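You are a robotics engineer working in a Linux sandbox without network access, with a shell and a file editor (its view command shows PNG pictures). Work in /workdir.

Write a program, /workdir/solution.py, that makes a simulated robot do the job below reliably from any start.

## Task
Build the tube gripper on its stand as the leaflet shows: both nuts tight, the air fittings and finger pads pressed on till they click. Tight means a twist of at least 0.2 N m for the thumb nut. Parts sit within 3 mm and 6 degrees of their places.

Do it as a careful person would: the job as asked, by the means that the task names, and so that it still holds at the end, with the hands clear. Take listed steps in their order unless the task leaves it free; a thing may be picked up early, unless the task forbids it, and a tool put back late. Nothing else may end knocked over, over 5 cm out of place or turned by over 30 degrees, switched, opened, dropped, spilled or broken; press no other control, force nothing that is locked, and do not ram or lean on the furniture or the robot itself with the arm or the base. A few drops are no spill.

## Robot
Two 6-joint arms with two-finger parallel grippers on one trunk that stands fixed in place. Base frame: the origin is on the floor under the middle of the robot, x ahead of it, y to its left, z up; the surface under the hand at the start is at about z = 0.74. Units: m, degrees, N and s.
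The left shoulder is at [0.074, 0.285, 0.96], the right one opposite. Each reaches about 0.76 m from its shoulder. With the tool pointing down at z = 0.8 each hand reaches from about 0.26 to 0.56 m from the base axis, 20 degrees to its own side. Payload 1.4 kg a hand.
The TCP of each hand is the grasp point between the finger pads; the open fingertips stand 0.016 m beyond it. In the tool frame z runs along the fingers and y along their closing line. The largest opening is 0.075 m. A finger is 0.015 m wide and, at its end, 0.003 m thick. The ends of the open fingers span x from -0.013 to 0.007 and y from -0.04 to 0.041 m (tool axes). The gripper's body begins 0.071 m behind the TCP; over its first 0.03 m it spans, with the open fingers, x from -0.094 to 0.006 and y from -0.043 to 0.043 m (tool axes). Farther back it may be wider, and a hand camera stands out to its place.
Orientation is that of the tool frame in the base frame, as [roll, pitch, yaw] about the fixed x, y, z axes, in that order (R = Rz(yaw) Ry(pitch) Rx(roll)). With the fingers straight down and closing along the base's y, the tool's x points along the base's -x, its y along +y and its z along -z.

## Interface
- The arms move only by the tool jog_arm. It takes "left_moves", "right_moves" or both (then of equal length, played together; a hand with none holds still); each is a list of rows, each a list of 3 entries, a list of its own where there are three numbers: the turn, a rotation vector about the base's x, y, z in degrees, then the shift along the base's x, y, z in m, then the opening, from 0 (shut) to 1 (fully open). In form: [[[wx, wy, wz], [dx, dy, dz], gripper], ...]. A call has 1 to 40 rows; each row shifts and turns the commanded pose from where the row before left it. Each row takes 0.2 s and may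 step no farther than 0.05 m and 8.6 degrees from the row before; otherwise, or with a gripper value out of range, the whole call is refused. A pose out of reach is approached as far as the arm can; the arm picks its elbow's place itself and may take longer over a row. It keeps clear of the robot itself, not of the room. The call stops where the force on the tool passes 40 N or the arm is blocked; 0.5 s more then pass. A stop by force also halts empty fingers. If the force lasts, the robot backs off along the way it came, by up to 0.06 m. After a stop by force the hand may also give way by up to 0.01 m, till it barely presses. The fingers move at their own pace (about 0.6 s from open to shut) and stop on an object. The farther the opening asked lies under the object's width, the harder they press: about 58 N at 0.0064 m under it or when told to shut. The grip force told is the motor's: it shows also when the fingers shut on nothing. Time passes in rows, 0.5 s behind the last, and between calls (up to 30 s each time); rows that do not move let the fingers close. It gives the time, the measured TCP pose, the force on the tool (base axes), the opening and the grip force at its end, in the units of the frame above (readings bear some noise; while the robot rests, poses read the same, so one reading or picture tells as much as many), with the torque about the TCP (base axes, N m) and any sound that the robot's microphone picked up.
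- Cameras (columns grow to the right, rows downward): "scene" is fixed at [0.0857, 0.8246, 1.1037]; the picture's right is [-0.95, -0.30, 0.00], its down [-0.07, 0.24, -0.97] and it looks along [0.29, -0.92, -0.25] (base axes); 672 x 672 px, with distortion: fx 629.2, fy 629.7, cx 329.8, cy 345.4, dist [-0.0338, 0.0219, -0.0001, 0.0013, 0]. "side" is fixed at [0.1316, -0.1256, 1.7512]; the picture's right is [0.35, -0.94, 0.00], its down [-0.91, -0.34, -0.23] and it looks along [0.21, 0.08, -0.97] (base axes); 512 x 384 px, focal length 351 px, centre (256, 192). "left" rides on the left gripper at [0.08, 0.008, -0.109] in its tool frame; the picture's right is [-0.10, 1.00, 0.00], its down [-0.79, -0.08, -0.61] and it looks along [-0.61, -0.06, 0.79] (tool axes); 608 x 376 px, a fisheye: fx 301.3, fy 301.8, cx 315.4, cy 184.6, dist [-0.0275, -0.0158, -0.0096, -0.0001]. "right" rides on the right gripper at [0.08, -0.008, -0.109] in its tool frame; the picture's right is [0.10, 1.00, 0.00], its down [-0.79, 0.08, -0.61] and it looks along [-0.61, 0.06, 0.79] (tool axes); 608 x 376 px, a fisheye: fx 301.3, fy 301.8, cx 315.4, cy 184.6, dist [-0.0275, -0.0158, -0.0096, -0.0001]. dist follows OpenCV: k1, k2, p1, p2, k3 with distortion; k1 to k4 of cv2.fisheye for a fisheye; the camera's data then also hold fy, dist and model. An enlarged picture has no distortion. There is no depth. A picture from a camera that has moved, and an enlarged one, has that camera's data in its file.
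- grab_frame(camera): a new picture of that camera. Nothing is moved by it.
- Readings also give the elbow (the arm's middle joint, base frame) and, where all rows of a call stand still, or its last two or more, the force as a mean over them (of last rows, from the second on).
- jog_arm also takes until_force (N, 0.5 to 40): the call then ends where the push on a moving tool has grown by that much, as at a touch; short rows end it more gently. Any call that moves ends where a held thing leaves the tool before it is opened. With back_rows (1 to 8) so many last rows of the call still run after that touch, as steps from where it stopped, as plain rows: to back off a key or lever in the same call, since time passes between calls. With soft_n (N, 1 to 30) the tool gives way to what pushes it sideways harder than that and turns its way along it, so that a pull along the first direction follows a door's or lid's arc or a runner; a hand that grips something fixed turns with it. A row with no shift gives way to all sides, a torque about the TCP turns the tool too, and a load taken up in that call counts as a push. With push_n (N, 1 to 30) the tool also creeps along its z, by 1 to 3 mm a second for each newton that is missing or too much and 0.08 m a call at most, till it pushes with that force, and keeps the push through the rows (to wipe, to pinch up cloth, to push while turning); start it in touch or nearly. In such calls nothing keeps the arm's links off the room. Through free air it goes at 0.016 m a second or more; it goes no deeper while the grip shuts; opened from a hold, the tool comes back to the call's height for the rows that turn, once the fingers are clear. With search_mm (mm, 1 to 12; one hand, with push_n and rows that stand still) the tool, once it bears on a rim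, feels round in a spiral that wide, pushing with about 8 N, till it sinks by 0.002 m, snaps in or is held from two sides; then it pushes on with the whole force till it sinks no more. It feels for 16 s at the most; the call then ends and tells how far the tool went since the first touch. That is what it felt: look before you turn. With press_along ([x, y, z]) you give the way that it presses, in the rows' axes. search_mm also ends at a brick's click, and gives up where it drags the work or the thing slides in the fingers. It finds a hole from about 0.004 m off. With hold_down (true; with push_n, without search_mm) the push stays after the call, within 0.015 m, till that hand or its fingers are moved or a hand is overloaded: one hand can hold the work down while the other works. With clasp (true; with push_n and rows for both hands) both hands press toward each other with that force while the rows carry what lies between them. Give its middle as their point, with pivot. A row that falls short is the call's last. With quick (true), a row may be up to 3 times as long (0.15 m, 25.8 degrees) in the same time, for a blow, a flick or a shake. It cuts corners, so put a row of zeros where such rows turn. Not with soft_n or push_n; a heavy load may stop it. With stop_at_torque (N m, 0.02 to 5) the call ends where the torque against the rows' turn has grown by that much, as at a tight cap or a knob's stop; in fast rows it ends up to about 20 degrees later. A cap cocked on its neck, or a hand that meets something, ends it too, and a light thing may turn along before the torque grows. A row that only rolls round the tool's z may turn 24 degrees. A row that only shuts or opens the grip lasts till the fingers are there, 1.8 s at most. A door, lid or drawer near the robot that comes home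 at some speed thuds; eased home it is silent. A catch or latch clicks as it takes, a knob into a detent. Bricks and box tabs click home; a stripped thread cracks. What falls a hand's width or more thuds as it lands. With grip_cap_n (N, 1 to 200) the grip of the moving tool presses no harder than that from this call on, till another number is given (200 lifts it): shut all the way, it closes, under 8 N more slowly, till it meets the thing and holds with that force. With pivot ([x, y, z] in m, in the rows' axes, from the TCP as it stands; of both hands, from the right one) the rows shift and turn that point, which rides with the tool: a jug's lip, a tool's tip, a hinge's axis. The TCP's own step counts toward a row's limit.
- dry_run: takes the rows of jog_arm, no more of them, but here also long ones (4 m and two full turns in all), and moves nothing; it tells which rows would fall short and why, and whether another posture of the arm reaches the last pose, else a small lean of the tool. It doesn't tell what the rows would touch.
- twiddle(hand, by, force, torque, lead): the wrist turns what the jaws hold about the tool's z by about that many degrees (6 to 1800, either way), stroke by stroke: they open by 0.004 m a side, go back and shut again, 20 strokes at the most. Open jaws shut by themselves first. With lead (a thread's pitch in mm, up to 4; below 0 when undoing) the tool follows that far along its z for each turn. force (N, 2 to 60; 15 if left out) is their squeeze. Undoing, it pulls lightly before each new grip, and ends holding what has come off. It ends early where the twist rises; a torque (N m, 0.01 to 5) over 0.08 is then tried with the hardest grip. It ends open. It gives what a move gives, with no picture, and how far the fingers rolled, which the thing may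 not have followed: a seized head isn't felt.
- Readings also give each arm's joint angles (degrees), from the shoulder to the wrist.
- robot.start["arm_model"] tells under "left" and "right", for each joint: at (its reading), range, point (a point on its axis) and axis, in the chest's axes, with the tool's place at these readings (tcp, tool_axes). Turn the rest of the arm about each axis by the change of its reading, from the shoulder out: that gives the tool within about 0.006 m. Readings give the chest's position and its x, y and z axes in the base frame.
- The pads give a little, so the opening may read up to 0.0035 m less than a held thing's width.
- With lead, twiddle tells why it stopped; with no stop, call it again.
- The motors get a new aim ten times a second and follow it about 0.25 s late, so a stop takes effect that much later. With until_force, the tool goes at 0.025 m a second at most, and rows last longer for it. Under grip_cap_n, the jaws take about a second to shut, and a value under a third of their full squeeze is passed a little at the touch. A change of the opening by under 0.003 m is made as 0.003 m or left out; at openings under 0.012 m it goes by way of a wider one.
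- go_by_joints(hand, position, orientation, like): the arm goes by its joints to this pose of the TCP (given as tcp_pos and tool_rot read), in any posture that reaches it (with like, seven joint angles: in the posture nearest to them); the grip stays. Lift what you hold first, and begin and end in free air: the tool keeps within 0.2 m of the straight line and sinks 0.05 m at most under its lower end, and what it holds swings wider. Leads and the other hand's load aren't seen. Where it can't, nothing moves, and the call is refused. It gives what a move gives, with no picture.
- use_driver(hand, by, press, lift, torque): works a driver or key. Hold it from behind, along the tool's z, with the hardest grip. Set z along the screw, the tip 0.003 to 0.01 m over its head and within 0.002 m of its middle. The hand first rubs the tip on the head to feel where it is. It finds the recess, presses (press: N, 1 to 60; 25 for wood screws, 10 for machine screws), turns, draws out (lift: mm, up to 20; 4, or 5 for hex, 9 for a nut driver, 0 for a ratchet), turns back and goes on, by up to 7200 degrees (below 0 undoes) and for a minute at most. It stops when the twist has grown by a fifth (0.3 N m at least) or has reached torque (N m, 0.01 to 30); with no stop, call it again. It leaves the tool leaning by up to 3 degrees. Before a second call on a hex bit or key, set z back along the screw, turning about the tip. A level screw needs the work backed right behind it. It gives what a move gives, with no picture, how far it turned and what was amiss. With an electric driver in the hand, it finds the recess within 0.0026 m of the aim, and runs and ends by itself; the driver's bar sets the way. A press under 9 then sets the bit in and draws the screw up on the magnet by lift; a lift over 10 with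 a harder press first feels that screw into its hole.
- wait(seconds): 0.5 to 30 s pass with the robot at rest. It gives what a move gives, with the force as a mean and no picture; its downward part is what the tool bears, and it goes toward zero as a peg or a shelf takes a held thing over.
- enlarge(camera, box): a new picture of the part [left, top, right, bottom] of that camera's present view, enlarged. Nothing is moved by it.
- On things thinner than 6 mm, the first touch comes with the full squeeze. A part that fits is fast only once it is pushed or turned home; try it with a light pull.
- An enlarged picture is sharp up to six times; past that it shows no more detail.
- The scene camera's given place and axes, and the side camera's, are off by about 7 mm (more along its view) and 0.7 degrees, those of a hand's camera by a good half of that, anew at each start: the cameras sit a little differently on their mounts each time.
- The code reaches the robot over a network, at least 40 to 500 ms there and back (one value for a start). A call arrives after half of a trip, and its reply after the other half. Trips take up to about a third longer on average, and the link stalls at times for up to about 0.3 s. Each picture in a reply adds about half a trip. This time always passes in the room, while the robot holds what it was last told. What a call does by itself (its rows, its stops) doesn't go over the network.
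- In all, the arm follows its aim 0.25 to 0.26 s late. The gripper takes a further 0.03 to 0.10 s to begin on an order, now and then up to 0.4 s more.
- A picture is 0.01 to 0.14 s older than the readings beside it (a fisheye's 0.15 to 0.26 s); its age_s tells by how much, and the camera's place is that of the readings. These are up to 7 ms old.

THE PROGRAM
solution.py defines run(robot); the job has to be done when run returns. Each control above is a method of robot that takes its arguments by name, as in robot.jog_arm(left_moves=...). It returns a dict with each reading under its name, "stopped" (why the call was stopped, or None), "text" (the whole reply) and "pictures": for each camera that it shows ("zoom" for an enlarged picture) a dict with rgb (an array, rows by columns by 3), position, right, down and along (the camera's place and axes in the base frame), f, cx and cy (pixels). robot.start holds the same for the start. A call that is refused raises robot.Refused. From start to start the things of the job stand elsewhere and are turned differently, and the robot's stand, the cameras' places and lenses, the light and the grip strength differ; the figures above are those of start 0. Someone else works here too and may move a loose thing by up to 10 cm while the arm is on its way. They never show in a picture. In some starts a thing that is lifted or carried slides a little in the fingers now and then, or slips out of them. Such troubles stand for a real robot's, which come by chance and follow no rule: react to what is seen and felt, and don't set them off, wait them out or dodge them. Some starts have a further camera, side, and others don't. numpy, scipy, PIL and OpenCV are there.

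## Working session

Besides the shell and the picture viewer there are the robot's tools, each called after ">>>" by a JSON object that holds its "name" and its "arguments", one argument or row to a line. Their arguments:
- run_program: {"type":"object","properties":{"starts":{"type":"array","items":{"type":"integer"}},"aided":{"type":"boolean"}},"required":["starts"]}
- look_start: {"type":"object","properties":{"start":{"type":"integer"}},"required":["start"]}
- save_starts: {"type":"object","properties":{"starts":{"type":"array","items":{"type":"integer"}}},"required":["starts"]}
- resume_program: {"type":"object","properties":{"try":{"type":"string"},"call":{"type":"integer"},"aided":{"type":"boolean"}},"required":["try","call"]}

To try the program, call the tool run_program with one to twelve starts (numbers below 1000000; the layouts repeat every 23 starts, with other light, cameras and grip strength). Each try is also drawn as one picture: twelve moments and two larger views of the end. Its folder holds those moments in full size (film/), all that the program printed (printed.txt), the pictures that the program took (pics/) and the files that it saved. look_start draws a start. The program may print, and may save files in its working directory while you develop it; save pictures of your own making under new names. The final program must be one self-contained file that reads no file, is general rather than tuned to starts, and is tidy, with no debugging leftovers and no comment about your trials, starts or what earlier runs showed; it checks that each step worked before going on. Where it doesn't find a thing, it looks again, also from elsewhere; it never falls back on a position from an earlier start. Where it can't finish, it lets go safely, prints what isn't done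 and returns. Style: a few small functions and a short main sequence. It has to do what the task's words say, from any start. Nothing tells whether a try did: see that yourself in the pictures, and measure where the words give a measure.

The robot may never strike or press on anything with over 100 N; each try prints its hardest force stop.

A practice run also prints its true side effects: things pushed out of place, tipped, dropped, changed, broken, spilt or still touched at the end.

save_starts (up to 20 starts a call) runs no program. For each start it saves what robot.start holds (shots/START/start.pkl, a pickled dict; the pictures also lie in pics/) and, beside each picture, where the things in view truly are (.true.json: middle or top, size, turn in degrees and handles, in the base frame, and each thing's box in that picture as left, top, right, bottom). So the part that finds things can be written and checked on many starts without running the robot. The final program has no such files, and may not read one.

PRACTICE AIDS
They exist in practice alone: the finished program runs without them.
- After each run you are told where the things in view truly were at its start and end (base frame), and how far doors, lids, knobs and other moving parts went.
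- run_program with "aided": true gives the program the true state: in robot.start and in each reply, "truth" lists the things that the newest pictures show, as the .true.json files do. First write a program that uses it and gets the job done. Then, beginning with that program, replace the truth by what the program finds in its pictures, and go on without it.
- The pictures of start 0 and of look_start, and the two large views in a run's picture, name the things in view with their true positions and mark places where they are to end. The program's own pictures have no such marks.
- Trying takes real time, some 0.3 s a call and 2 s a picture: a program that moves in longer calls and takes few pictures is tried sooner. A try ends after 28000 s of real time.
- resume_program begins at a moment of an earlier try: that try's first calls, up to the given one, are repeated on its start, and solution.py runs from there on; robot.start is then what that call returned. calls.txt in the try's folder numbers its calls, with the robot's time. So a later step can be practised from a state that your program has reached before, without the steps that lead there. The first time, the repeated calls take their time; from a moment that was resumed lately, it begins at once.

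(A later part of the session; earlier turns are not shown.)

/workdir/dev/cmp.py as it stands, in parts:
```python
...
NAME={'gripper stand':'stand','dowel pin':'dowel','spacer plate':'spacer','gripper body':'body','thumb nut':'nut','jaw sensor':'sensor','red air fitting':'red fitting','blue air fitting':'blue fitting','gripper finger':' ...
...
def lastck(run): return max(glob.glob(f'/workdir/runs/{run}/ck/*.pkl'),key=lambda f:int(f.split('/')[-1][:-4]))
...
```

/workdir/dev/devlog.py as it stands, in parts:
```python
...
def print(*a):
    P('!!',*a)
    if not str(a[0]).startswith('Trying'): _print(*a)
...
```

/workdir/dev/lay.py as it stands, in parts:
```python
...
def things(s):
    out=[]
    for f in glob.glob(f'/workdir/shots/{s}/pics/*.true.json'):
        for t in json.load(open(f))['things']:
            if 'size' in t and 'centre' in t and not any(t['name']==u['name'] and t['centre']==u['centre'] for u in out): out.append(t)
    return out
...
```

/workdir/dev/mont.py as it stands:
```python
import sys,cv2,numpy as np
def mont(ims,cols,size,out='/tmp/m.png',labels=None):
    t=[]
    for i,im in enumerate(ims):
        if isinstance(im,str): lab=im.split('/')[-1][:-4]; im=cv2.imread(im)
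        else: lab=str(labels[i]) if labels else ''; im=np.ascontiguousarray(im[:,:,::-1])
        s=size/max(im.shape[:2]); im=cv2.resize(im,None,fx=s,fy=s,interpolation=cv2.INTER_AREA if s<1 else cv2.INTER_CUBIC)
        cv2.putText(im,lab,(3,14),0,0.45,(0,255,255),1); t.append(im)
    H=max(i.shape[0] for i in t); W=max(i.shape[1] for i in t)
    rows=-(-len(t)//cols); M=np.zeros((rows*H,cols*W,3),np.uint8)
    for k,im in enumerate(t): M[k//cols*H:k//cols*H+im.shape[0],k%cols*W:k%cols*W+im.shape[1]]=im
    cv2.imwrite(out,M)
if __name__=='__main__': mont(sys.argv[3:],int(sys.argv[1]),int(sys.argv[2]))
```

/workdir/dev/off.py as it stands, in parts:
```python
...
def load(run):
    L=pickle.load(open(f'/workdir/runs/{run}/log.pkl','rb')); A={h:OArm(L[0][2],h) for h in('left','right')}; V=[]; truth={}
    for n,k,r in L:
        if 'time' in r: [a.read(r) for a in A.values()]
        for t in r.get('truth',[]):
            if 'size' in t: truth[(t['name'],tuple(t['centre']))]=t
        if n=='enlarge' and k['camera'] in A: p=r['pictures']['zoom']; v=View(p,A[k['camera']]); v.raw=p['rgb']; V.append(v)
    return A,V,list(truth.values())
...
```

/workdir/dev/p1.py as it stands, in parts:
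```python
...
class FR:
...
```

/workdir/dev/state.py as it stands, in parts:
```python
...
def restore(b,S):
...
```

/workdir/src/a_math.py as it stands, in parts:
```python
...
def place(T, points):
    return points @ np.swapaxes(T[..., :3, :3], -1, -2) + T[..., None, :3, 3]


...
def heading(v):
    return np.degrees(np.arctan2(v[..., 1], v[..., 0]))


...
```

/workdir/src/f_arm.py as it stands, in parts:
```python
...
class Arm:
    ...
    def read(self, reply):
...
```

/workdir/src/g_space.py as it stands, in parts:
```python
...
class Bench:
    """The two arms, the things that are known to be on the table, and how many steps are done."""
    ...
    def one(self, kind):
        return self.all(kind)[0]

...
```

```bash
cd /workdir; cat src/i_plan.py src/j_hand.py src/g_space.py
```

```text
# ---------------------------------------------------------------- choosing grips

# Where a part may be gripped: the part's axis along which the fingers close, the width there, the point, and a cost.
FITTING_HOLDS = (("y", 13.7, (0, 0, 29), 0), ("y", 13.7, (0, 0, 35), 2), ("y", 15, (0, 0, 12), 5), ("z", 37.7, (0, 0, 18.8), 7))
HOLDS = {
    "dowel": [("y", 8, (0, 0, z), cost) for z, cost in ((25, 0), (20, 0.5), (12, 0.5), (7, 0))] + [("z", 32, (0, 0, 16), 5)],
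    "spacer": [("y", 44, (x, 0, 6), abs(x) / 20) for x in (0, -25, 25, -50, 50)],
    "body": (("x", 42, (0, 0, 100), 0), ("x", 42, (0, 0, 91), 0.3), ("y", 29.6, (0, 0, 59), 1.5),
             ("y", 10, (18, 0, 105), 6), ("y", 10, (-18, 0, 105), 6)),
    "nut": (("y", 25.5, (0, 0, 10.5), 0), ("z", 16, (0, 0, 8), 5)),
    "sensor": (("y", 8, (0, 0, 37), 0), ("x", 10, (0, 0, 37), 0), ("z", 44, (0, 0, 22), 6)),
    "red fitting": FITTING_HOLDS,
    "blue fitting": FITTING_HOLDS,
    "finger": [(axis, width, (0, 0, z), 0) for axis, width in (("y", 20), ("x", 16)) for z in (24, 10)]
              + [("z", 34, (0, 0, 17), 4)],
    "pad": (("y", 20, (0, 0, 11), 0), ("x", 16, (0, 0, 11), 0), ("z", 20, (0, 0, 10), 3)),
}
CLOSINGS = {"x": (0, 0, 90), "y": (0, 0, 0), "z": (90, 0, 0)}
TOUCHES = ((0, 8, 0), (0, 12, 0.5), (3.5, 13, 1.5), (-4, 13, 1.5))  # x and z on the finger's face, and a cost
ROOMS = ((16, 6, 0), (11, 2, 2), (5, 2, 6), (4, 0, 9))  # opening beyond the width, margin round the hand, and a cost
REGRIP, RISE = 6, 45
HANDY = ((400, 300), (400, -300), (330, 0), (400, 130), (400, -130))
Move = collections.namedtuple("Move", "arm skew grip width opening T release final")


@functools.cache
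def grips(kind):
    """The tool's poses in the part's frame, by grip and by the part's symmetry, with each grip's width and cost."""
    spins, rows = KINDS[kind].spins, []
    for (axis, width, point, cost), (x, z, more), lean, flip in itertools.product(
            HOLDS[kind], TOUCHES, range(-180, 180, 15), (0, 180)):
        if (flip and spins > 1 and axis != "z") or (lean and spins > 2 and axis == "z"):
            continue
        G = at(*point) @ pose(CLOSINGS[axis]) @ spin(Z, flip) @ spin(Y, 180 - lean) @ at(-x, 0, -z)
        points = place(G, np.vstack(hand_points(round(width + 2)))[::2])
        if outside(SHAPES[kind].planes, points).min() > 0 and (kind != "body" or x == 0):
            rows.append((spin(Z, np.arange(spins) * 360 / spins) @ G, width, cost + more))
    return [np.array(column) for column in zip(*rows)]


def elbow_room(arm, relief, T, rise):
    """The joints' leeway at tool poses and that far above them; none where the wrist's motor would touch something."""
    q = arm.reach(T)
    room = leeway(q)
    i = np.flatnonzero(room > 0)
    motor = (arm.footing @ frames(arm.base, q[i])[4] @ [-65, 0, 0, 1])[:, :3]
    room[i] = np.minimum(room[i], leeway(arm.reach(lifted(T[i], rise)))) * (motor[:, 2] - relief.height(motor, 38) > 40)
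    return room


def rate(arm, relief, kind, poses, leaning, rise=RISE):
    """For each pose of a part and each grip: the cost, the best of the alike grips, and the opening."""
    G, widths, costs = grips(kind)
    slope, down = np.einsum("nj,kvja->ankv", poses[:, 2, :3], G[..., :3, 1:3])
    n, k, v = np.nonzero((down < -0.2) & (abs(slope) < 0.7))
    T = poses[n] @ G[k, v]
    room = elbow_room(arm, relief, T, rise)
    cost = costs[k] + (angle(T[:, :3, 2], -Z) / leaning) ** 2 + (18 - room).clip(0) / 5 + 8 * slope[n, k, v] ** 2
    cost += (angle(T[:, :3, :3] @ [-0.55, 0, 0.83], -Z) - 35).clip(0) ** 2 / leaning ** 2
    cost += 2 * abs(poses[n, 2, 2]) * (kind in ("dowel", "sensor"))  # on end they topple easily
    for old in arm.mishaps:
        cost += 4 * (norm((T - old)[:, :3, 3], axis=1) < 70) * (norm((T - old)[:, :3, :3], axis=(1, 2)) < 0.5)
    table, openings = np.full(down.shape, np.inf), np.zeros(down.shape)
    for width, (more, margin, dearer) in itertools.product(np.unique(widths), ROOMS):
        i = np.flatnonzero((widths[k] == width) & (room > 3) & np.isinf(table[n, k, v]))
        i = i[relief.clears(T[i], width + more, margin)]
        i = i[relief.clears(T[i], width - 1, 0)]
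        table[n[i], k[i], v[i]], openings[n[i], k[i], v[i]] = cost[i] + dearer, width + more
    best = table.argmin(2)[..., None]
    return table.min(2), best[..., 0], np.take_along_axis(openings, best, 2)[..., 0]


def resting_places(bench, relief, thing):
    """Poses in which a thing could be put down: flat, clear of others and handy for the arms."""
    spots = place(bench.one("board").T, np.mgrid[-400:281:12, -140:141:12, 0:1].reshape(3, -1).T)
    spots[:, 2] = relief.height(spots)
    spots = spots[(spots[:, 0] > 265) & (spots[:, 2] < BOARD + 1)]
    distances, poses = norm(spots[:, :2] - np.array(HANDY)[:, None], axis=2), []
    for turn in np.vstack([turns[::2] for turns in rests(thing.kind)]):
        if abs(turn[2, :3]).max() > 0.999 or thing.kind == "body":
            points = spots[:, None] + place(turn, thing.shape.edges[::8, :3])
            room = sum(relief.height(points, margin).max(1) - relief.height(points, -4).min(1) < 1 for margin in (8, 16, 28))
            poses += [at(*spots[i]) @ turn for i in set((distances - 130 * room + 999 * (room == 0)).argmin(1)) if room[i]]
    return np.array(poses).reshape(-1, 4, 4)


def skews(thing):
    """Ways to take a thing a little askew, which the closing fingers put right, and their costs. The first is square."""
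    yaws, leans, lifts = np.reshape(np.meshgrid((0, -12, 12, -24, 24), (0, -5, 5), (0, 2)), (3, -1))
    costs = abs(yaws) / 4 + abs(leans) / 5 + lifts / 2
    poses = about(thing.middle(), at(z=lifts) @ spin(Z, yaws) @ spin(Y, leans)) @ thing.T
    return inv(thing.T) @ poses, costs + 2 * (costs > 0)


def plan(bench, thing, goals, rise, leaning):
    """The next move for a thing: to one of the goals, or to a resting place from where another grip gets it there."""
    relief, (G, widths, _), (askew, dearer) = bench.relief(thing), grips(thing.kind), skews(thing)

    def both(poses, *details):
        return [np.hstack(tables) for tables in zip(*(rate(arm, relief, thing.kind, poses, *details) for arm in bench.arms))]

    here, poses = both(thing.T @ askew, 50), np.array(goals)
    there, first = both(poses, leaning, rise), here[0] + dearer[:, None]
    total = first[0] + there[0]
    stages = () if total.min() < there[0].min() + REGRIP + 3 else resting_places(bench, relief, thing)
    if len(stages):
        between, onward = both(stages, 50), there[0].min(0)
        for _ in range(3):
            via = between[0] + REGRIP + (between[0] + onward).min(1, keepdims=True)
            onward = np.minimum(onward, via.min(0))
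        total, poses = np.vstack([total, first.min(0) + via]), np.vstack([poses, stages])
        there = [np.vstack(pair) for pair in zip(there, between)]
    if np.isinf(total.min()):
        raise Trouble(f"no grip gets the {thing.kind} to its place")
    total += min(bench.failures, 4) * 1.5 * bench.dice.random(total.shape[1])
    n, column = np.unravel_index(total.argmin(), total.shape)
    k, s = column % len(G), 0 if n < len(goals) else first[:, column].argmin()
    grip = G[k, here[1][s, column]]
    return Move(bench.arms[column // len(G)], askew[s], grip, widths[k], here[2][s, column] + dearer[s] / 2,
                poses[n] @ G[k, there[1][n, column]] @ inv(grip), there[2][n, column], n < len(goals))


# ---------------------------------------------------------------- picking and placing

def fit_stand(bench, view, reach=9):
    """Corrects the pose of the stand, with all that is on it, from a view."""
    stand, fits = bench.one("stand"), []
    for reach, turn in ((reach, 1), (14, 1.5), (30, 4)):
        fits.append(match(view, stand, bench.without(stand), reach, spread([0.5, 0.5, turn], [1 + reach / 3, 1 + reach / 3, 2.5])))
        if fits[-1].support > 0.62:
            break
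    if not plausible("stand", max(fits, key=by_merit)):
        bench.astray = True
        raise Trouble("the stand is not where it was")
    stand.T = max(fits, key=by_merit).T


def refind_stand(bench):
    stand = bench.one("stand")
    view, T = look(bench, stand.middle(), 170, 330), stand.T
    guesses = [copy.copy(stand) for _ in range(5)]
    for guess, turn in zip(guesses, range(-24, 25, 12)):
        guess.T = T @ spin(Z, turn)
    fit = max((match(view, guess, (), 35, spread(3, 20)) for guess in guesses), key=by_merit)
    stand.T = fit.T if plausible("stand", fit, 0.1) else T
    if stand.T is T:
        spot_stand([view, *sweep(bench)], stand)
    bench.astray = False


def observe(bench, arm, thing):
    """Corrects a loose thing's pose from where the arm is. Tells whether it was seen."""
    view = arm.shoot(thing.middle(), 0.85 * thing.shape.radius + 14)
    fit = match(view, thing, bench.without(thing), 8, spread(3, 4))
    if plausible(thing.kind, fit):
        thing.T = fit.T
        seat(bench, thing, view)
    return plausible(thing.kind, fit)


def show_load(bench, arm, least):
    """A view of the load, from at least that much higher, where nothing stands between it and the camera."""
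    solids, corners = planes_of(bench.without(arm.load)), arm.load.shape.corners
    poses = lifted(arm.tool(arm.goal), np.arange(least, 70, 12))
    for T in poses[leeway(arm.reach(poses)) > 0]:
        if not hidden(solids, place(T @ arm.hold, corners), (T @ arm.mount)[:3, 3], 2).any():
            if norm(T - arm.tool(arm.goal)) > 1:
                arm.glide(T)
            break
    view = arm.shoot(arm.load.middle(), arm.load.shape.radius + 8)
    if not arm.holds():
        raise Trouble(f"the {arm.load.kind} slipped out")
    return view


def feel_hold(bench, arm):
    """Corrects how the load sits between the fingers: a little, or more if two views show it slid or turned."""
    thing, others, view = arm.load, bench.without(arm.load), show_load(bench, arm, 0)
    about_tool = gap(arm.hold, about(10 * Z, nudge(np.eye(6) / 1e3)) @ arm.hold) * 1e3
    cov = about_tool.T @ spread([0.7, 1.2, 0.7], [1.5, 0.5, 1.5]) @ about_tool
    fit = match(view, thing, others, 6, cov / (12 if arm.clarity else 1))
    for turns, lead in (([0], 0.05), (range(-30, 31, 10), 0.12)):
        if fit.support < 0.93 * (arm.clarity or 0.8) - lead + 0.05:
            poses = view.tool @ about(10 * Z, spin(Y, np.array(turns))) @ arm.hold
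            other = max((match(view, Thing(thing.kind, T), others, 12, 10 * cov) for T in poses), key=by_merit)
            fit = other if other.support > fit.support + lead and plausible(thing.kind, other) else fit
    sight, shift = unit(thing.middle() - view.eye), thing.middle(fit.T) - thing.middle()
    end_on = 0.75 * ramp(abs(sight @ thing.T[:3, 2]), 0.85, 0.94)  # then the picture tells little of the distance
    hold = inv(view.tool) @ at(*-end_on * sight * (sight @ shift)) @ fit.T
    seen = fit.support > max(0.3, 0.75 * arm.clarity) and fit.colour > 0.35
    if plausible(thing.kind, fit) and norm(np.cross(sight, shift)) > 2:
        holds, view = np.array([arm.hold, inv(view.tool) @ fit.T]), show_load(bench, arm, 12)
        old, new = (refine(view, thing.shape, T, T, cov / 12, (), (5, 3, 2)) for T in view.tool @ holds)
        seen = new.merit > old.merit or norm(thing.middle(new.T) - thing.middle(old.T)) < 1
    if seen:
        arm.hold, thing.T, arm.clarity = hold, view.tool @ hold, arm.clarity or fit.support


def above(bench, arm, T, least, *widths):
    """The pose at least that far above a tool pose from which hand and load can move off, or the highest in reach."""
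    poses = lifted(T, np.arange(0, 130, 5))
    poses = poses[:max(1, np.cumprod(leeway(arm.reach(poses)) > [-9] + [0] * 25).sum())]
    fine = free(arm, bench.relief(), poses, 12, *widths) & (poses[:, 2, 3] > T[2, 3] + least - 1)
    return poses[fine.argmax() if fine.any() else -1]


def approach(bench, arm, T, least, *opening):
    """Takes the arm to above a tool pose."""
    bench.travel(arm, arm.reach(above(bench, arm, T, least, *opening)), *opening)


def rise(bench, arm, least=25):
    """Goes up till the hand can move off and, if it is empty, shut."""
    arm.glide(above(bench, arm, arm.tool(arm.goal), least, arm.width, arm.width if arm.load else 0))


def pick(bench, thing, move):
    """Takes a thing up, if it is seen to be where the move expects it. Tells whether it was."""
    arm, expected, grip = move.arm, thing.T, move.skew @ move.grip
    approach(bench, arm, thing.T @ grip, RISE, move.opening)
    if not observe(bench, arm, thing):
        if not inspect(bench, thing, [arm]):
            bench.things.remove(thing)
            bench.phantoms.append(thing)
            raise Trouble(f"the {thing.kind} is not where it was")
        if norm(thing.middle() - thing.middle(expected)) > 8 or not alike(thing.shape, thing.T, expected):
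            return False
        thing.T = at(*thing.middle() - thing.middle(expected)) @ expected
        approach(bench, arm, thing.T @ grip, RISE, move.opening)
    T = thing.T @ grip
    arm.settle(lifted(T, min(30, (arm.tool(arm.goal) - T)[2, 3] - 5)), 1.5)
    arm.settle(T, 1.2, 2, 6)
    if (arm.tool(arm.q) - T)[2, 3] > 5.5:
        raise Trouble(f"the fingers do not get down beside the {thing.kind}")
    arm.drive(0)
    if arm.width > move.width + 2:
        arm.drive(0)
    if abs(arm.width + 1 - move.width) > 3:
        release(bench, arm, move.opening)
        raise Trouble(f"the fingers missed the {thing.kind}")
    arm.load, arm.hold, arm.clarity = thing, inv(arm.under_load()) @ thing.T @ move.skew, 0
    arm.hold[1, 3], arm.source = inv(move.grip)[1, 3], move._replace(T=thing.T @ move.skew, release=move.opening)
    rise(bench, arm, RISE)
    feel_hold(bench, arm)
    return True


def release(bench, arm, opening):
    """Lets go where the tool is, and rises."""
    arm.load = None
    arm.relax()
    arm.drive(arm.q, arm.q, opening)
    rise(bench, arm)


def put_down(bench, move):
    arm = move.arm
    approach(bench, arm, move.T @ inv(arm.hold), 25)
    feel_hold(bench, arm)
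    T = move.T @ inv(arm.hold)
    arm.settle(at(z=8) @ T, 2)
    arm.glide(T, 4, -1.5 * Z)
    arm.drive(arm.command(arm.reach(at(z=(arm.tool(arm.q) - T)[2, 3]) @ T)))
    release(bench, arm, move.release)


def fetch(bench, thing, goals, height, leaning=27):
    """Gets a thing into a grip that suits one of the goals, putting it down on the way if need be."""
    bench.sought = thing
    for _ in range(6):
        move = plan(bench, thing, goals, height, leaning)
        if pick(bench, thing, move):
            if move.final:
                return move
            put_down(bench, move)
    raise Trouble(f"the {thing.kind} does not come into a suitable grip")


def recover(bench, trouble=None):
    """After a trouble: puts back what a hand holds, gets the hands clear, and forgets a part that gave trouble."""
    doubtful = bench.sought if trouble else None
    if trouble:
        print(f"Trying again: {trouble}")
        bench.failures += 1
    for arm in bench.arms:
        arm.mishaps.append(arm.tool(arm.q))
        if arm.holds():
            with contextlib.suppress(Trouble):
                arm.glide(arm.tool(arm.q))
                rise(bench, arm, 0)
                put_down(bench, arm.source)
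                doubtful = None
        if arm.load or not free(arm, bench.relief(), arm.tool(arm.q)[None], 11)[0]:
            with contextlib.suppress(Trouble):
                release(bench, arm, arm.width + 8 if arm.opening < arm.width - 3 else arm.opening)
    if doubtful in bench.things:
        bench.things.remove(doubtful)
        bench.phantoms += [doubtful] * (doubtful.kind in ("dowel", "finger"))
        bench.unknown = TALLEST if doubtful.kind == "body" else bench.unknown


# ---------------------------------------------------------------- free space

def cells(points):
    """The rows and columns of the 2 mm grid that covers the table."""
    return (points[..., 0] * 0.5 + 50.5).astype(int).clip(0, 549), (points[..., 1] * 0.5 + 400.5).astype(int).clip(0, 799)


@functools.cache
def hand_points(width):
    """Points on the hand: closely spaced ones near the fingertips, and coarser ones on the rest."""
    solids = hand(width).solids
    shapes = Shape(solids[:4], step=3.5), Shape(solids[4:], step=9)
    return [np.float32(np.vstack([shape.corners, shape.edges[:, :3], shape.faces[:, :3]])) for shape in shapes]


class Relief:
    """The height of whatever is topmost, all over the table."""

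    def __init__(self, things, least=TABLE):
        self.maps = {0: np.full((550, 800), least, np.float32)}
        for thing in things:
            for (corners, _), planes in zip(thing.shape.solids, thing.planes()):
                rows, columns = cells(place(thing.T, corners))
                window = np.s_[rows.min():rows.max() + 1, columns.min():columns.max() + 1]
                ground = 2.0 * np.moveaxis(np.mgrid[window], 0, -1) - [100, 800]
                slope = planes[:, 2] + 1e-9
                levels = -(ground @ planes[:, :2].T + planes[:, 3]) / slope
                top, bottom = levels[..., slope > 0].min(-1), levels[..., slope < 0].max(-1)
                self.maps[0][window] = np.maximum(self.maps[0][window], np.where(top > bottom, top, 0))

    def height(self, points, margin=0):
        """The greatest height within the margin of each point; the least one for a margin below zero."""
        if margin not in self.maps:
            disc = cv2.getStructuringElement(cv2.MORPH_ELLIPSE, (abs(margin) | 1,) * 2)
            self.maps[margin] = (cv2.dilate if margin > 0 else cv2.erode)(self.maps[0], disc)
        return self.maps[margin][cells(points)]

    def headroom(self, T, points, margin=0):
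        """For each pose, how far the points could sink."""
        parts = (place(np.float32(T[i:i + 100]), np.float32(points)) for i in range(0, len(T), 100))
        return np.concatenate([[]] + [(part[..., 2] - self.height(part, margin)).min(1) for part in parts])

    def clears(self, T, width, margin, above=0):
        """For each tool pose, whether the hand keeps that margin sideways and that height above things."""
        tips, rest = hand_points(round(width))
        free = np.ones(len(T), bool)
        for points, more in ((tips[:32], 0), (rest[::8], 4), (tips, 0), (rest, 4)):
            free[free] = self.headroom(T[free], points, margin + more) > above + more
        return free


def free(arm, relief, T, margin, *widths):
    """For each tool pose, whether the load and the hand, at any opening between the widths, keep the margin."""
    least, most = (end(widths or [arm.width]) for end in (min, max))
    fine = np.all([relief.clears(T, width, margin, margin) for width in (*np.arange(least, most - 4, 14), most)], 0)
    return fine & (relief.headroom(T @ arm.hold, arm.load.shape.edges[::3, :3], margin) > margin) if arm.load else fine


def route(arm, relief, goal, width):
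    """Joint poses that lead to the goal, with the arm raised at the shoulder or the elbow as far as need be."""
    def clear(start, end, margin):
        poses = arm.tool(np.linspace(start, end, 3 + int(abs(end - start).max() / 3)))
        return free(arm, relief, poses, margin, width) * 1

    lifts = np.array([[0, 5, 11, 0, 19, 30, 0], [0, 0, 0, 14, 0, 0, 32]]).T @ -np.eye(6)[1:3]
    ways = [[lift for lift in lifts if not lift.any() or leeway(q + lift) > 0 and np.diff(clear(q, q + lift, 0)).min() >= 0]
            for q in (arm.goal, goal)]
    for margin, (first, last) in itertools.product((16, 8, 2), sorted(itertools.product(*ways), key=norm)):
        if clear(arm.goal + first, goal + last, margin).all():
            return [q + lift for q, lift in ((arm.goal, first), (goal, last)) if lift.any()] + [goal]
    raise Trouble(f"the {arm.side} arm has no free way")


class Bench:
    """The two arms, the things that are known to be on the table, and how many steps are done."""

    def __init__(self, robot):
        self.arms = [Arm(robot, side) for side in ("left", "right")]
        self.things, self.done, self.failures = [Thing("robot", np.eye(4))], 0, 0
        self.astray, self.touched = False, False
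        self.unknown, self.sought, self.phantoms, self.dice = TALLEST, None, [], np.random.default_rng(0)

    def all(self, kind):
        return [thing for thing in self.things if thing.kind == kind]

    def one(self, kind):
        return self.all(kind)[0]

    def without(self, *things):
        return [thing for thing in self.things if thing not in things]

    def relief(self, *without):
        """The relief of all that is not in a hand, and no lower than what may stand about unseen."""
        return Relief(self.without(*without, *(arm.load for arm in self.arms)), self.unknown)

    def wanted(self, kind):
        return sum(step.kind == kind for step in STEPS[self.done:])

    def travel(self, arm, goal, opening=None):
        """Takes an arm to a joint pose in free air, with the other one out of its way."""
        for other in self.arms:
            if other is not arm and abs(other.goal - other.rest).max() > 5:
                self.swing(other, other.rest)
        self.swing(arm, goal, opening)

    def swing(self, arm, goal, opening=None):
        if np.isnan(goal).any():
            raise Trouble(f"a pose is beyond the {arm.side} arm's reach")
        if arm.adrift:
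            arm.anchor()
        relief, change = self.relief(), [] if opening in (None, arm.opening) else [opening]
        early = bool(change and free(arm, relief, arm.tool(arm.q)[None], 4, arm.width, opening)[0])
        stops, arm.bias = route(arm, relief, goal, opening if early else arm.width), np.zeros(6)
        arm.drive(*change * early, *map(arm.command, stops), *change * (not early), pace=30 if arm.load else 45)
        arm.goal = goal
```

```bash
cd /workdir; cat src/f_arm.py src/l_haul.py; ls runs/037_start4 | head -30
```

```text
# ---------------------------------------------------------------- the arms

class Arm:
    """One arm: what it reads, what it was last told, what it holds, and the corrections found by calibration."""

    def __init__(self, robot, side):
        self.robot, self.side, self.sign = robot, side, 1 if side == "left" else -1
        self.base, self.rest = np.array([60, 300 * self.sign, 960]), np.array([50 * self.sign, -12, 108, 72, 0, 0])
        self.offset, self.footing, self.board_colour = np.zeros(6), np.eye(4), np.array([130, 120, 95])
        self.load, self.hold, self.clarity, self.source = None, None, 0, None
        self.opening, self.adrift, self.clicks, self.mishaps = 75, False, 0, []
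        self.read(robot.start)
        self.relax()
        self.told, picture = self.tool(self.q), robot.start["pictures"][side]
        axes = Rotation.from_matrix(np.c_[picture["right"], picture["down"], picture["along"]])
        self.mount = inv(self.tool(self.q)) @ pose(axes.as_rotvec(degrees=True), 1000 * np.array(picture["position"]))

    def read(self, reply):
        turn = Rotation.from_euler("xyz", reply[self.side + "_tool_rot"], degrees=True).as_rotvec(degrees=True)
        self.q = joints(self.base, pose(turn, 1000 * np.array(reply[self.side + "_tcp_pos"])))
        self.width = 1000 * reply[self.side + "_width"]
        self.clicks += any(sound in str(reply.get("heard")) for sound in ("snap", "click"))
        if self.load:
            self.load.T = self.tool(self.q) @ self.hold
        return reply

    def holds(self):
        return self.load and self.width > self.source.width - 4.5

    def relax(self):
        """Makes the pose that the arm has got to the one that it is meant to have."""
        self.goal, self.bias = self.q, np.zeros(6)

    def tool(self, q):
        return self.footing @ frames(self.base, q + self.offset)[-1]

    def reach(self, T):
        return joints(self.base, inv(self.footing) @ T) - self.offset

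    def strain(self, q, point, force, twist):
        """How far the soft joints give to a force at a point and a twist."""
        chain = self.footing @ np.array(frames(self.base, q + self.offset))
        axes = (chain[:6, :3, :3] @ AXES[..., None])[..., 0]
        return (axes * (np.cross(point - chain[:6, :3, 3], force) + twist)).sum(1) / STIFFNESS

    def command(self, q, force=(0, 0, 0), twist=(0, 0, 0)):
        """What the joints must be told so that at q they carry the load and exert a force and a twist with it."""
        point = self.load.middle(self.tool(q) @ self.hold) if self.load else self.tool(q)[:3, 3]
        force = force + Z * (KINDS[self.load.kind].weight if self.load else 0)
        return np.clip(q + self.bias + self.strain(q, point, force, twist), LOW + [0, 0, 14, 0, 0, 0], HIGH)

    def under_load(self):
        """The tool's pose while it pushes on something: the links bend a little beyond what the joints read."""
        return self.tool(self.q - 0.08 * (joints(self.base, self.told) - self.command(self.q)))

    def anchor(self):
        """In free air, makes sure again of what the joints are told."""
        reply = self.read(self.robot.wait(seconds=0.5))
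        self.told, self.adrift = frames(self.base, self.q)[-1], False
        self.read(self.robot.go_by_joints(hand=self.side, position=reply[self.side + "_tcp_pos"],
                                          orientation=reply[self.side + "_tool_rot"], like=reply[self.side + "_joint angles"]))

    def row(self, q):
        """The row that leads on to a command. It is rounded here as the robot would, so that no error adds up."""
        T = frames(self.base, q)[-1]
        turn = Rotation.from_matrix(T[:3, :3] @ self.told[:3, :3].T).as_rotvec(degrees=True).round(2)
        shift = ((T - self.told)[:3, 3] / 1000).round(4)
        self.told = pose(turn, self.told[:3, 3] + 1000 * shift) @ at(*-self.told[:3, 3]) @ self.told
        return [turn.tolist(), shift.tolist(), self.opening / 75]

    def drive(self, *commands, pace=40, quick=False):
        """Runs through commands: joint angles, at pace mm a row, or an opening. Gives the last reply."""
        if any(np.isnan(command).any() for command in commands):
            raise Trouble(f"a pose is beyond the {self.side} arm's reach")
        rows, last = [], joints(self.base, self.told)
        for command in commands:
            if np.ndim(command) == 0:
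                self.opening = min(command, 75)
                rows.append([[0, 0, 0], [0, 0, 0], self.opening / 75])
            else:
                poses = frames(self.base, np.linspace(last, command, 11))[-1]
                turn, shift = 10 * norm(gap(poses[:-1], poses[1:]).reshape(-1, 2, 3), axis=2).max(0)
                count = 1 + int(max(turn / (16 if quick else 8.3), shift / pace))
                rows += map(self.row, np.linspace(last, command, count + 1)[1:])
                last = command
        for i in range(0, len(rows), 40):
            reply = self.read(self.robot.jog_arm(**{self.side + "_moves": rows[i:i + 40]}, quick=quick))
            if reply["stopped"] or "out of reach" in reply["text"]:
                self.told, self.adrift = frames(self.base, self.q)[-1], True
                self.relax()
                raise Stopped(f"the {self.side} arm stopped: {reply['stopped'] or 'out of reach'}")
        return reply

    def glide(self, T, pace=20, force=(0, 0, 0)):
        """Moves the tool straight to a pose."""
        start = self.tool(self.goal)
        way = gap(start, T)
        shares = np.linspace(0, 1, 2 + int(norm(way[3:]) / pace))[1:, None]
        path = self.reach(start @ nudge(shares * way))
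        commands = [self.command(q, share * force) for q, share in zip(path, shares)]
        if not np.isnan(path).any():
            self.goal = path[-1]
        return self.drive(*commands, pace=max(pace, 12))

    def settle(self, T, within, tries=3, pace=20):
        """Moves to a pose in free air and works off what friction and sag leave."""
        self.glide(T, pace)
        for _ in range(tries):
            if norm((T - self.tool(self.q))[:3, 3] * [1, 1, 0.5]) < within:
                break
            self.bias = np.clip(self.bias + 0.6 * (self.goal - self.q), -3, 3)
            self.drive(self.command(self.goal))

    def shoot(self, point, radius):
        """A view of the ball round a point, taken at rest."""
        self.read(self.robot.wait(seconds=0.5))
        seen = place(inv(self.tool(self.q) @ self.mount), point[None])[0]
        u, v = np.clip([315, 185] + 297 * np.radians(angle(seen, Z)) * unit(seen[:2]), 40, [568, 336])
        half = np.clip(297 * np.arctan(radius / norm(seen)), 40, min(150, u, 608 - u))
        box = [int(u - half), int(v - min(half, v, 376 - v)), int(u + half), int(v + min(half, v, 376 - v))]
        return View(self.robot.enlarge(camera=self.side, box=box)["pictures"]["zoom"], self)


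# ---------------------------------------------------------------- bringing the stand within reach

def awkwardness(bench, T):
    """For poses of the stand: how far its seats lie beyond the reach of a hand that points down."""
    seats = place(T, np.array([step.seat[:3, 3] for step in STEPS]))
    far = np.min([norm((seats - arm.base)[..., :2], axis=-1) for arm in bench.arms], 0)
    return (((far - 475).clip(0) / 25) ** 2).mean(-1) + (far.max(-1) - 475).clip(0) / 25


def trail(T, side, bearing, lengths):
    """The stand's poses as one stud is pulled along a bearing; the other end follows like a trailer."""
    skew = np.radians(heading(side * T[:3, 0]) - bearing)
    skew = np.degrees(2 * np.arctan(np.tan(skew / 2) * np.exp(-lengths / 142)))
    return (at(*(T @ at(62 * side))[:2, 3], BOARD + 31) @ spin(Z, bearing) @ at(lengths)
            @ spin(Z, skew + 90 - 90 * side) @ at(-62 * side))


def in_the_way(bench, poses):
    swept = [planes for T in poses for planes in SHAPES["stand"].planes_at(T)[:1]]
    return [thing for thing in bench.things if thing.kind in HOLDS
            and outside(swept, place(thing.T, thing.shape.edges[::5, :3]) * [1, 1, 0] + (BOARD + 10) * Z).min() < 16]


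def plan_haul(bench):
    """The best pull: its cost, the stud, the bearing and the stand's poses on the way."""
    stand, fixed = bench.one("stand"), Relief(bench.all("board") + bench.all("neighbours"))
    rim, lengths, options = SHAPES["stand"].edges[:, :3], np.arange(0, 201, 10), []
    rim = rim[rim[:, 2] < -27][::3]
    for side, bearing in itertools.product(BOTH, range(100, 261, 10)):
        poses = trail(stand.T, side, bearing, lengths)
        stud, skew = (stand.T @ at(62 * side))[:3, 3], angle(side * stand.T[:3, 0], spin(Z, bearing)[:3, 0])
        if skew > 150 or all(norm(stud - arm.base) > 700 or abs((heading(arm.base - stud) - bearing + 180) % 360 - 180) > 40
                             for arm in bench.arms):
            continue
        clear = [fixed.height(place(T, rim), min(12, 2 * i)).max() < BOARD + 1 for i, T in enumerate(poses)]
        rear, front = (fixed.height(place(poses, rect(10, 100, 0, x * side, -10))).min(1) >= BOARD - 1 for x in (-80, 90))
        costs = awkwardness(bench, poses) + lengths / 300 + max(0, skew - 125) / 50
        for i in np.flatnonzero(np.cumprod(rear & np.r_[True, clear[1:]]) * front * (lengths >= 40))[::2]:
            options.append((costs[i] + 0.25 * len(in_the_way(bench, poses[:i + 1])), side, bearing, poses[:i + 1]))
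    return min(options, key=by_first, default=(np.inf, 0, 0, ()))


def haul_grip(bench, side, bearing, poses):
    """The arm and the grip on a stud with which a pull strains the soft joints least."""
    relief, way, options = bench.relief(), spin(Z, bearing)[:3, 0], []
    studs = place(np.array([bench.one("stand").T, poses[-1]]), np.array([[62 * side, 0, 25]]))[:, 0]
    forces = [22 * unit(0.5 * way + T[:3, 0] * (way @ T[:3, 0])) + 17 * Z for T in poses[[0, -1]]]
    for arm, yaw, lean in itertools.product(bench.arms, range(-90, 91, 15), range(20, 71, 10)):
        T = at(*studs.T) @ downward(yaw, lean) @ at(z=-6)
        q = arm.reach(np.array([*T, at(z=35) @ T[0]]))
        if leeway(q).min() > 6 and relief.clears(T[:1], 22, 4)[0]:
            give = np.array([arm.strain(*each, 0) for each in zip(q, studs, forces)])
            if leeway(q[:2] + give).min() > 0:
                options.append((norm(give / [8, 5, 8, 12, 12, 12]), arm, T[0]))
    if not options:
        raise Trouble("no hand gets at the stand")
    return min(options, key=by_first)[1:]


def haul(bench, side, bearing, poses):
    """Pulls the stand by a stud, taking some weight off that end, just hard enough to keep it sliding."""
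    stand, way, length = bench.one("stand"), spin(Z, bearing)[:3, 0], 10 * (len(poses) - 1)
    arm, T = haul_grip(bench, side, bearing, poses)
    grip = inv(stand.T) @ T
    approach(bench, arm, T, 35, 22)
    fit_stand(bench, arm.shoot(stand.middle(), 100))
    T = stand.T @ grip
    arm.settle(at(z=18) @ T, 1.5)
    arm.settle(T, 1, 2)
    arm.drive(0)
    pull, moved, steps = 13 * way, np.zeros(3), []
    while moved @ way < length - 6 and arm.width > 3 and (len(steps) < 16 or sum(steps[-16:]) > 8):
        with contextlib.suppress(Stopped):
            arm.drive(arm.command(arm.reach(at(*way * (moved @ way + 12)) @ T), pull + (5 + 0.58 * norm(pull)) * Z), pace=12)
        steps.append((arm.under_load() - T)[:3, 3] @ way - moved @ way)
        moved = (arm.under_load() - T)[:3, 3] * [1, 1, 0]
        pull = pull + way * np.clip(8 - steps[-1], -8, 5) * 0.35 + 0.12 * (way * (moved @ way) - moved)
        pull *= min(1, 24 / norm(pull))
    stand.T = trail(stand.T, side, heading(moved), norm(moved))
    with contextlib.suppress(Stopped):
        arm.drive(arm.command(arm.reach(at(*moved) @ T)), pace=12)
    release(bench, arm, 22)


def set_aside(bench, thing, poses):
    """Puts a thing down clear of the stand's way."""
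    relief = Relief(bench.without(thing) + [Thing("stand", T) for T in poses[::2]])
    places = resting_places(bench, relief, thing)
    if not len(places):
        raise Trouble(f"there is no room for the {thing.kind}")
    put_down(bench, fetch(bench, thing, places, RISE, 50))


def bring_near(bench):
    """Slides the stand, with its way cleared first, till the hands can work on it from above."""
    for _ in range(8):
        try:
            if bench.astray:
                refind_stand(bench)
            retrieve(bench)
            now = awkwardness(bench, bench.one("stand").T)
            cost, side, bearing, poses = plan_haul(bench) if now > 2.5 else (np.inf, 0, 0, ())
            if cost > now:
                return
            for thing in in_the_way(bench, poses):
                set_aside(bench, thing, poses)
            bench.sought, bench.astray = None, True
            haul(bench, side, bearing, poses)
        except Trouble as trouble:
            recover(bench, trouble)


calls.txt
ck
film
film.png
log.pkl
log.txt
pics
printed.txt
s
solution.py
v
```

```bash
cd /workdir; awk -F'[][ ]' '{n=$2+0} (n>=880&&n<=1010)' runs/037_start4/log.txt | cut -c1-230 | head -90
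```

```text
[883 1529s c217]    hold finger v 152 sup 0.86 col 0.89 turn [-0.4  0.4  0.5] shift [-0.1 -0.   0.9]
[886 1534s c219]    fit stand v 153 sup 0.59 col 0.88 turn [ 0.2 -0.6 -0.1] shift [ 1.  -1.7 -0.1]
[889 1537s c219]    hold finger v 154 sup 0.87 col 1.00 turn [-0.   0.1 -0.1] shift [ 0.1  0.1 -0.2]
[892 1539s c220]    fit stand v 155 sup 0.58 col 0.95 turn [ 0.1 -0.  -0. ] shift [ 0.   0.  -0.2]
[894 1543s c220]     push [-0. -0. -2.] left [ 0.7 -0.1 -3.6] F [-1.2, 0.8, 1.2] w 15.1
[895 1546s c220]     push [-0. -0. -5.] left [ 0.5 -0.8  2.6] F [3.4, -1.1, 6.8] w 15.1
[896 1547s c220]     push [-0. -0. -2.] left [ 0.5  0.2 -0.8] F [-6.9, 4.2, -1.1] w 15.1
[902 1553s c222]    fit stand v 156 sup 0.61 col 0.91 turn [-0.1  0.1 -0.3] shift [-0.5 -1.6  0.6]
[902 1553s c222] sighted finger [-0.1  0.4 -0.4 -0.2  0.5 -1. ]
[902 1553s c222] DONE finger failures 0 73s
[902 1553s c222] CHECK step 12 pad 902
[902 1553s c222] - insert
[902 1553s c224] plan pad [325. 297. 759.] left skew [ 0. -0.  0.] w 20 open 36.0 36.0 tilt 15.0 15.0 q [ -0.  41. 106.  49.   0.   0.] [  20.   23.  139.   16.   15. -101.] ('stage', array([354., 299., 758.]), np.float64(90.0))
[902 1553s c224] - pick
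[905 1561s c224]    obs pad v 157 sup 0.80 col 0.96 turn [-0.5 -0.9  1.4] shift [-4.7  0.2  2.8]
[913 1569s c224]    hold pad v 158 sup 0.79 col 1.00 turn [-0.3  1.3  0.4] shift [-1.5 -0.3  2.6]
[913 1569s c224] - put_down
[916 1574s c224]    hold pad v 159 sup 0.85 col 0.99 turn [0.  0.1 0. ] shift [-0.2 -0.   0.3]
[918 1576s c225]     push [-0.  -0.  -1.5] left [-0.4  0.7 -0.6] F [0.0, 0.5, 1.7] w 18.4
[921 1580s c225] plan pad [349. 308. 757.] left skew [-0. -0. -0.] w 20 open 36.0 36.0 tilt 45.0 45.0 q [ 21.  23. 141.   7.  44.  77.] [-52.  45.  74.  73. -43.  76.] final
[921 1580s c225] - pick
[924 1587s c225]    obs pad v 160 sup 0.80 col 0.97 turn [-0.7  0.6 -0.4] shift [ 0.6 -0.3  3.6]
[934 1596s c225]    hold pad v 161 sup 0.84 col 0.86 turn [0.4 2.7 1.5] shift [-3.3 -0.3 -0.2]
[937 1603s c226]    fit stand v 163 sup 0.70 col 0.88 turn [-0.2  0.3  0.1] shift [-1.2  3.2  1.2]
[940 1605s c226]    hold pad v 164 sup 0.72 col 0.89 turn [-0.1 -0.4 -0.1] shift [-0.4 -0.1  0.8]
[943 1607s c227]    fit stand v 165 sup 0.65 col 0.91 turn [ 0.1 -0.  -0.1] shift [ 0.1 -0.1  0.5]
[947 1612s c227]    > heard: snap
[947 1612s c227]     push [-0. -0. -7.] left [-0.7 -1.9  2.8] F [-2.3, 4.2, 7.8] w 19.2
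[948 1613s c227]     push [ -0.  -0. -10.] left [-0.6 -1.4  4.1] F [0.4, -2.8, 9.9] w 19.2
[949 1614s c227]     push [-0. -0. -7.] left [-0.5 -0.3 -0.5] F [0.3, -0.3, 6.7] w 19.2
[955 1624s c227]     push_home moved [ 0.3  1.2 -0.5]
[960 1632s c227]    fit stand v 166 sup 0.63 col 0.89 turn [ 0.2 -0.2  0.1] shift [ 2.5 -1.7 -2.1]
[960 1632s c227] sighted pad [-0.  -0.3  0.1  0.1  0.7 -0.2]
[960 1632s c228] DONE pad failures 0 79s
[960 1632s c228] CHECK step 13 pad 960
[960 1632s c228] - insert
[960 1632s c228] plan pad [ 277. -165.  751.] left skew [ 0. -0.  0.] w 20 open 36.0 36.0 tilt 1.0 0.0 q [-69.  68.  48.  65.  -0. 103.] [-42.  36.  71.  74.   0.  90.] final
[960 1632s c228] - pick
[963 1639s c228]    obs pad v 167 sup 0.10 col 0.00 turn [ 0. -0.  0.] shift [0. 0. 0.]
[966 1644s c229] inspect pad False v 168 [ 277.  -165.2  750.8] moved 0.0 tilt 1.0 sup 0.04 col 0.00 credit -0.36
[966 1644s c229] - recover
[966 1644s c229] !! Trying again: the pad is not where it was
[966 1644s c229] - survey
```

```bash
cd /workdir; grep -n "pad" runs/037_start4/log.txt | cut -c1-200 | head -12; echo; awk -F'[][ ]' '{n=$2+0} (n>=966&&n<=1105)' runs/037_start4/log.txt | cut -c1-200 | head -40; ls runs/037_start4/v | tail -3; ls runs/037_start4/s | tail -3; cat dev/cmp.py | head -40
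```

```text
8:[121 233s c85] inspect pad True v 37 [370.  109.9 758.6] moved 5.1 tilt 90.0 sup 0.66 col 0.99 credit 0.26
9:[131 254s c89] inspect pad True v 40 [ 277.  -165.2  750.8] moved 2.0 tilt 1.0 sup 0.04 col 0.00 credit -0.36
21:[163 318s c106] plan_haul now 21.9 cost 1.9 (-1, 150) 190 ['red fitting', 'pad', 'finger']
31:[186 354s c117] plan pad [370. 110. 759.] left skew [-0.  0.  0.] w 20 open 36.0 36.0 tilt 1.0 0.0 q [-24.  39. 103.  39.  -0. -70.] [ -0.  28. 124.  29.   0.  -0.] final
33:[190 367s c118]    obs pad v 54 sup 0.85 col 1.00 turn [ 0.3  0.1 -0.6] shift [-0.4  0.1 -0.1]
34:[200 376s c118]    hold pad v 55 sup 0.76 col 0.97 turn [-0.4 -0.  -0.1] shift [-1.8 -0.1  2.1]
36:[203 380s c118]    hold pad v 56 sup 0.72 col 0.95 turn [-0.1  0.  -0. ] shift [ 0.1 -0.  -0.2]
288:[902 1553s c222] CHECK step 12 pad 902
290:[902 1553s c224] plan pad [325. 297. 759.] left skew [ 0. -0.  0.] w 20 open 36.0 36.0 tilt 15.0 15.0 q [ -0.  41. 106.  49.   0.   0.] [  20.   23.  139.   16.   15. -101.] ('stage', array([354.,
292:[905 1561s c224]    obs pad v 157 sup 0.80 col 0.96 turn [-0.5 -0.9  1.4] shift [-4.7  0.2  2.8]
293:[913 1569s c224]    hold pad v 158 sup 0.79 col 1.00 turn [-0.3  1.3  0.4] shift [-1.5 -0.3  2.6]
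295:[916 1574s c224]    hold pad v 159 sup 0.85 col 0.99 turn [0.  0.1 0. ] shift [-0.2 -0.   0.3]

[966 1644s c229] inspect pad False v 168 [ 277.  -165.2  750.8] moved 0.0 tilt 1.0 sup 0.04 col 0.00 credit -0.36
[966 1644s c229] - recover
[966 1644s c229] !! Trying again: the pad is not where it was
[966 1644s c229] - survey
[1100 1828s c238] - recover
[1100 1828s c238] !! Trying again: no pad is to be seen
[1100 1828s c238] - survey
98.png
99.pkl
99.png
166_seen_pad.jpg
167_obs_pad.jpg
168_pad_NO.jpg
exec(open('/workdir/dev/p1.py').read().split("if __name__")[0])
sys.path.insert(0,'/workdir/dev'); from lay import things; import glob,re
NAME={'gripper stand':'stand','dowel pin':'dowel','spacer plate':'spacer','gripper body':'body','thumb nut':'nut','jaw sensor':'sensor','red air fitting':'red fitting','blue air fitting':'blue fitting','gripper finger':'finger','finger pad':'pad'}
def truth(s): return [(NAME[t['name']],np.array(t['centre'])*1000,t['tilt'],t['yaw']) for t in things(s%23) if t['name'] in NAME]
def lastck(run): return max(glob.glob(f'/workdir/runs/{run}/ck/*.pkl'),key=lambda f:int(f.split('/')[-1][:-4]))
def compare(b,s):
    tr=truth(s); st=[t for t in tr if t[0]=='stand'][0]; S=b.one('stand').T
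    M=at(*st[1][:2],781)@spin(Z,st[3])@at(0,10.2,0)@inv(S); out=[]
    for k,c,tilt,yaw in tr:
        d=[(norm(place(M,t.middle()[None])[0]-c),t) for t in b.all(k)]
        if not d: out.append(f'MISSING {k} {c}'); continue
        e,t=min(d,key=lambda x:x[0]); tl=angle(t.T[:3,2],Z)
        if k in('dowel','finger','spacer'): tl=min(tl,180-tl); tilt=min(tilt,180-tilt)
        if e>8 or abs(tl-tilt)>8: out.append(f'{k} {c} off {e:.0f} tilt {tl:.0f}/{tilt}')
    return out
if __name__=='__main__':
  for d in sorted(glob.glob(f'/workdir/runs/{sys.argv[1]}_*'),key=lambda d:int(d.split('start')[1])):
    run=d.split('/')[-1]; s=int(run.split('start')[1]); f=lastck(run); b=restore(Bench(FR()),pickle.load(open(f,'rb'))); txt=open(d+'/log.txt').read()
    print(s,txt.strip().split('\n')[-1][:40],'refuted',re.findall(r'inspect (\w+)[ a-z]* False',txt),compare(b,s) if b.all('stand') else '')
```

```bash
cd /workdir; cat > /tmp/t1.py <<'E'
exec(open('/workdir/dev/cmp.py').read().split("if __name__")[0])
import sys
for s in range(20):
    tr=things(s)
    bd=[t for t in tr if 'board' in t['name'] or 'mat' in t['name']]
    xs=np.array([t['centre'][:2] for t in tr if t['name'] in NAME])*1000
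    print(s, xs.min(0).round(), xs.max(0).round(), [(t['name'],np.round(t['centre'],3),t['yaw']) for t in bd][:1])
b=restore(Bench(FR()),pickle.load(open(lastck('037_start4'),'rb')))
T=b.one('board').T; print(T[:3,3],heading(T[:3,0]), place(inv(T),np.array([[259,-221,750.]])))
E
python /tmp/t1.py; rm -f /tmp/m.png; python dev/mont.py 4 380 runs/037_start4/v/{167,168,169,170,171,172,173,174}.png
```

```text
Traceback (most recent call last):
  File "/tmp/t1.py", line 1, in <module>
    exec(open('/workdir/dev/cmp.py').read().split("if __name__")[0])
    ~~~~^^^^^^^^^^^^^^^^^^^^^^^^^^^^^^^^^^^^^^^^^^^^^^^^^^^^^^^^^^^^
  File "<string>", line 1
    exec(open('/workdir/dev/p1.py').read().split("
                                                 ^
SyntaxError: unterminated string literal (detected at line 1)
```

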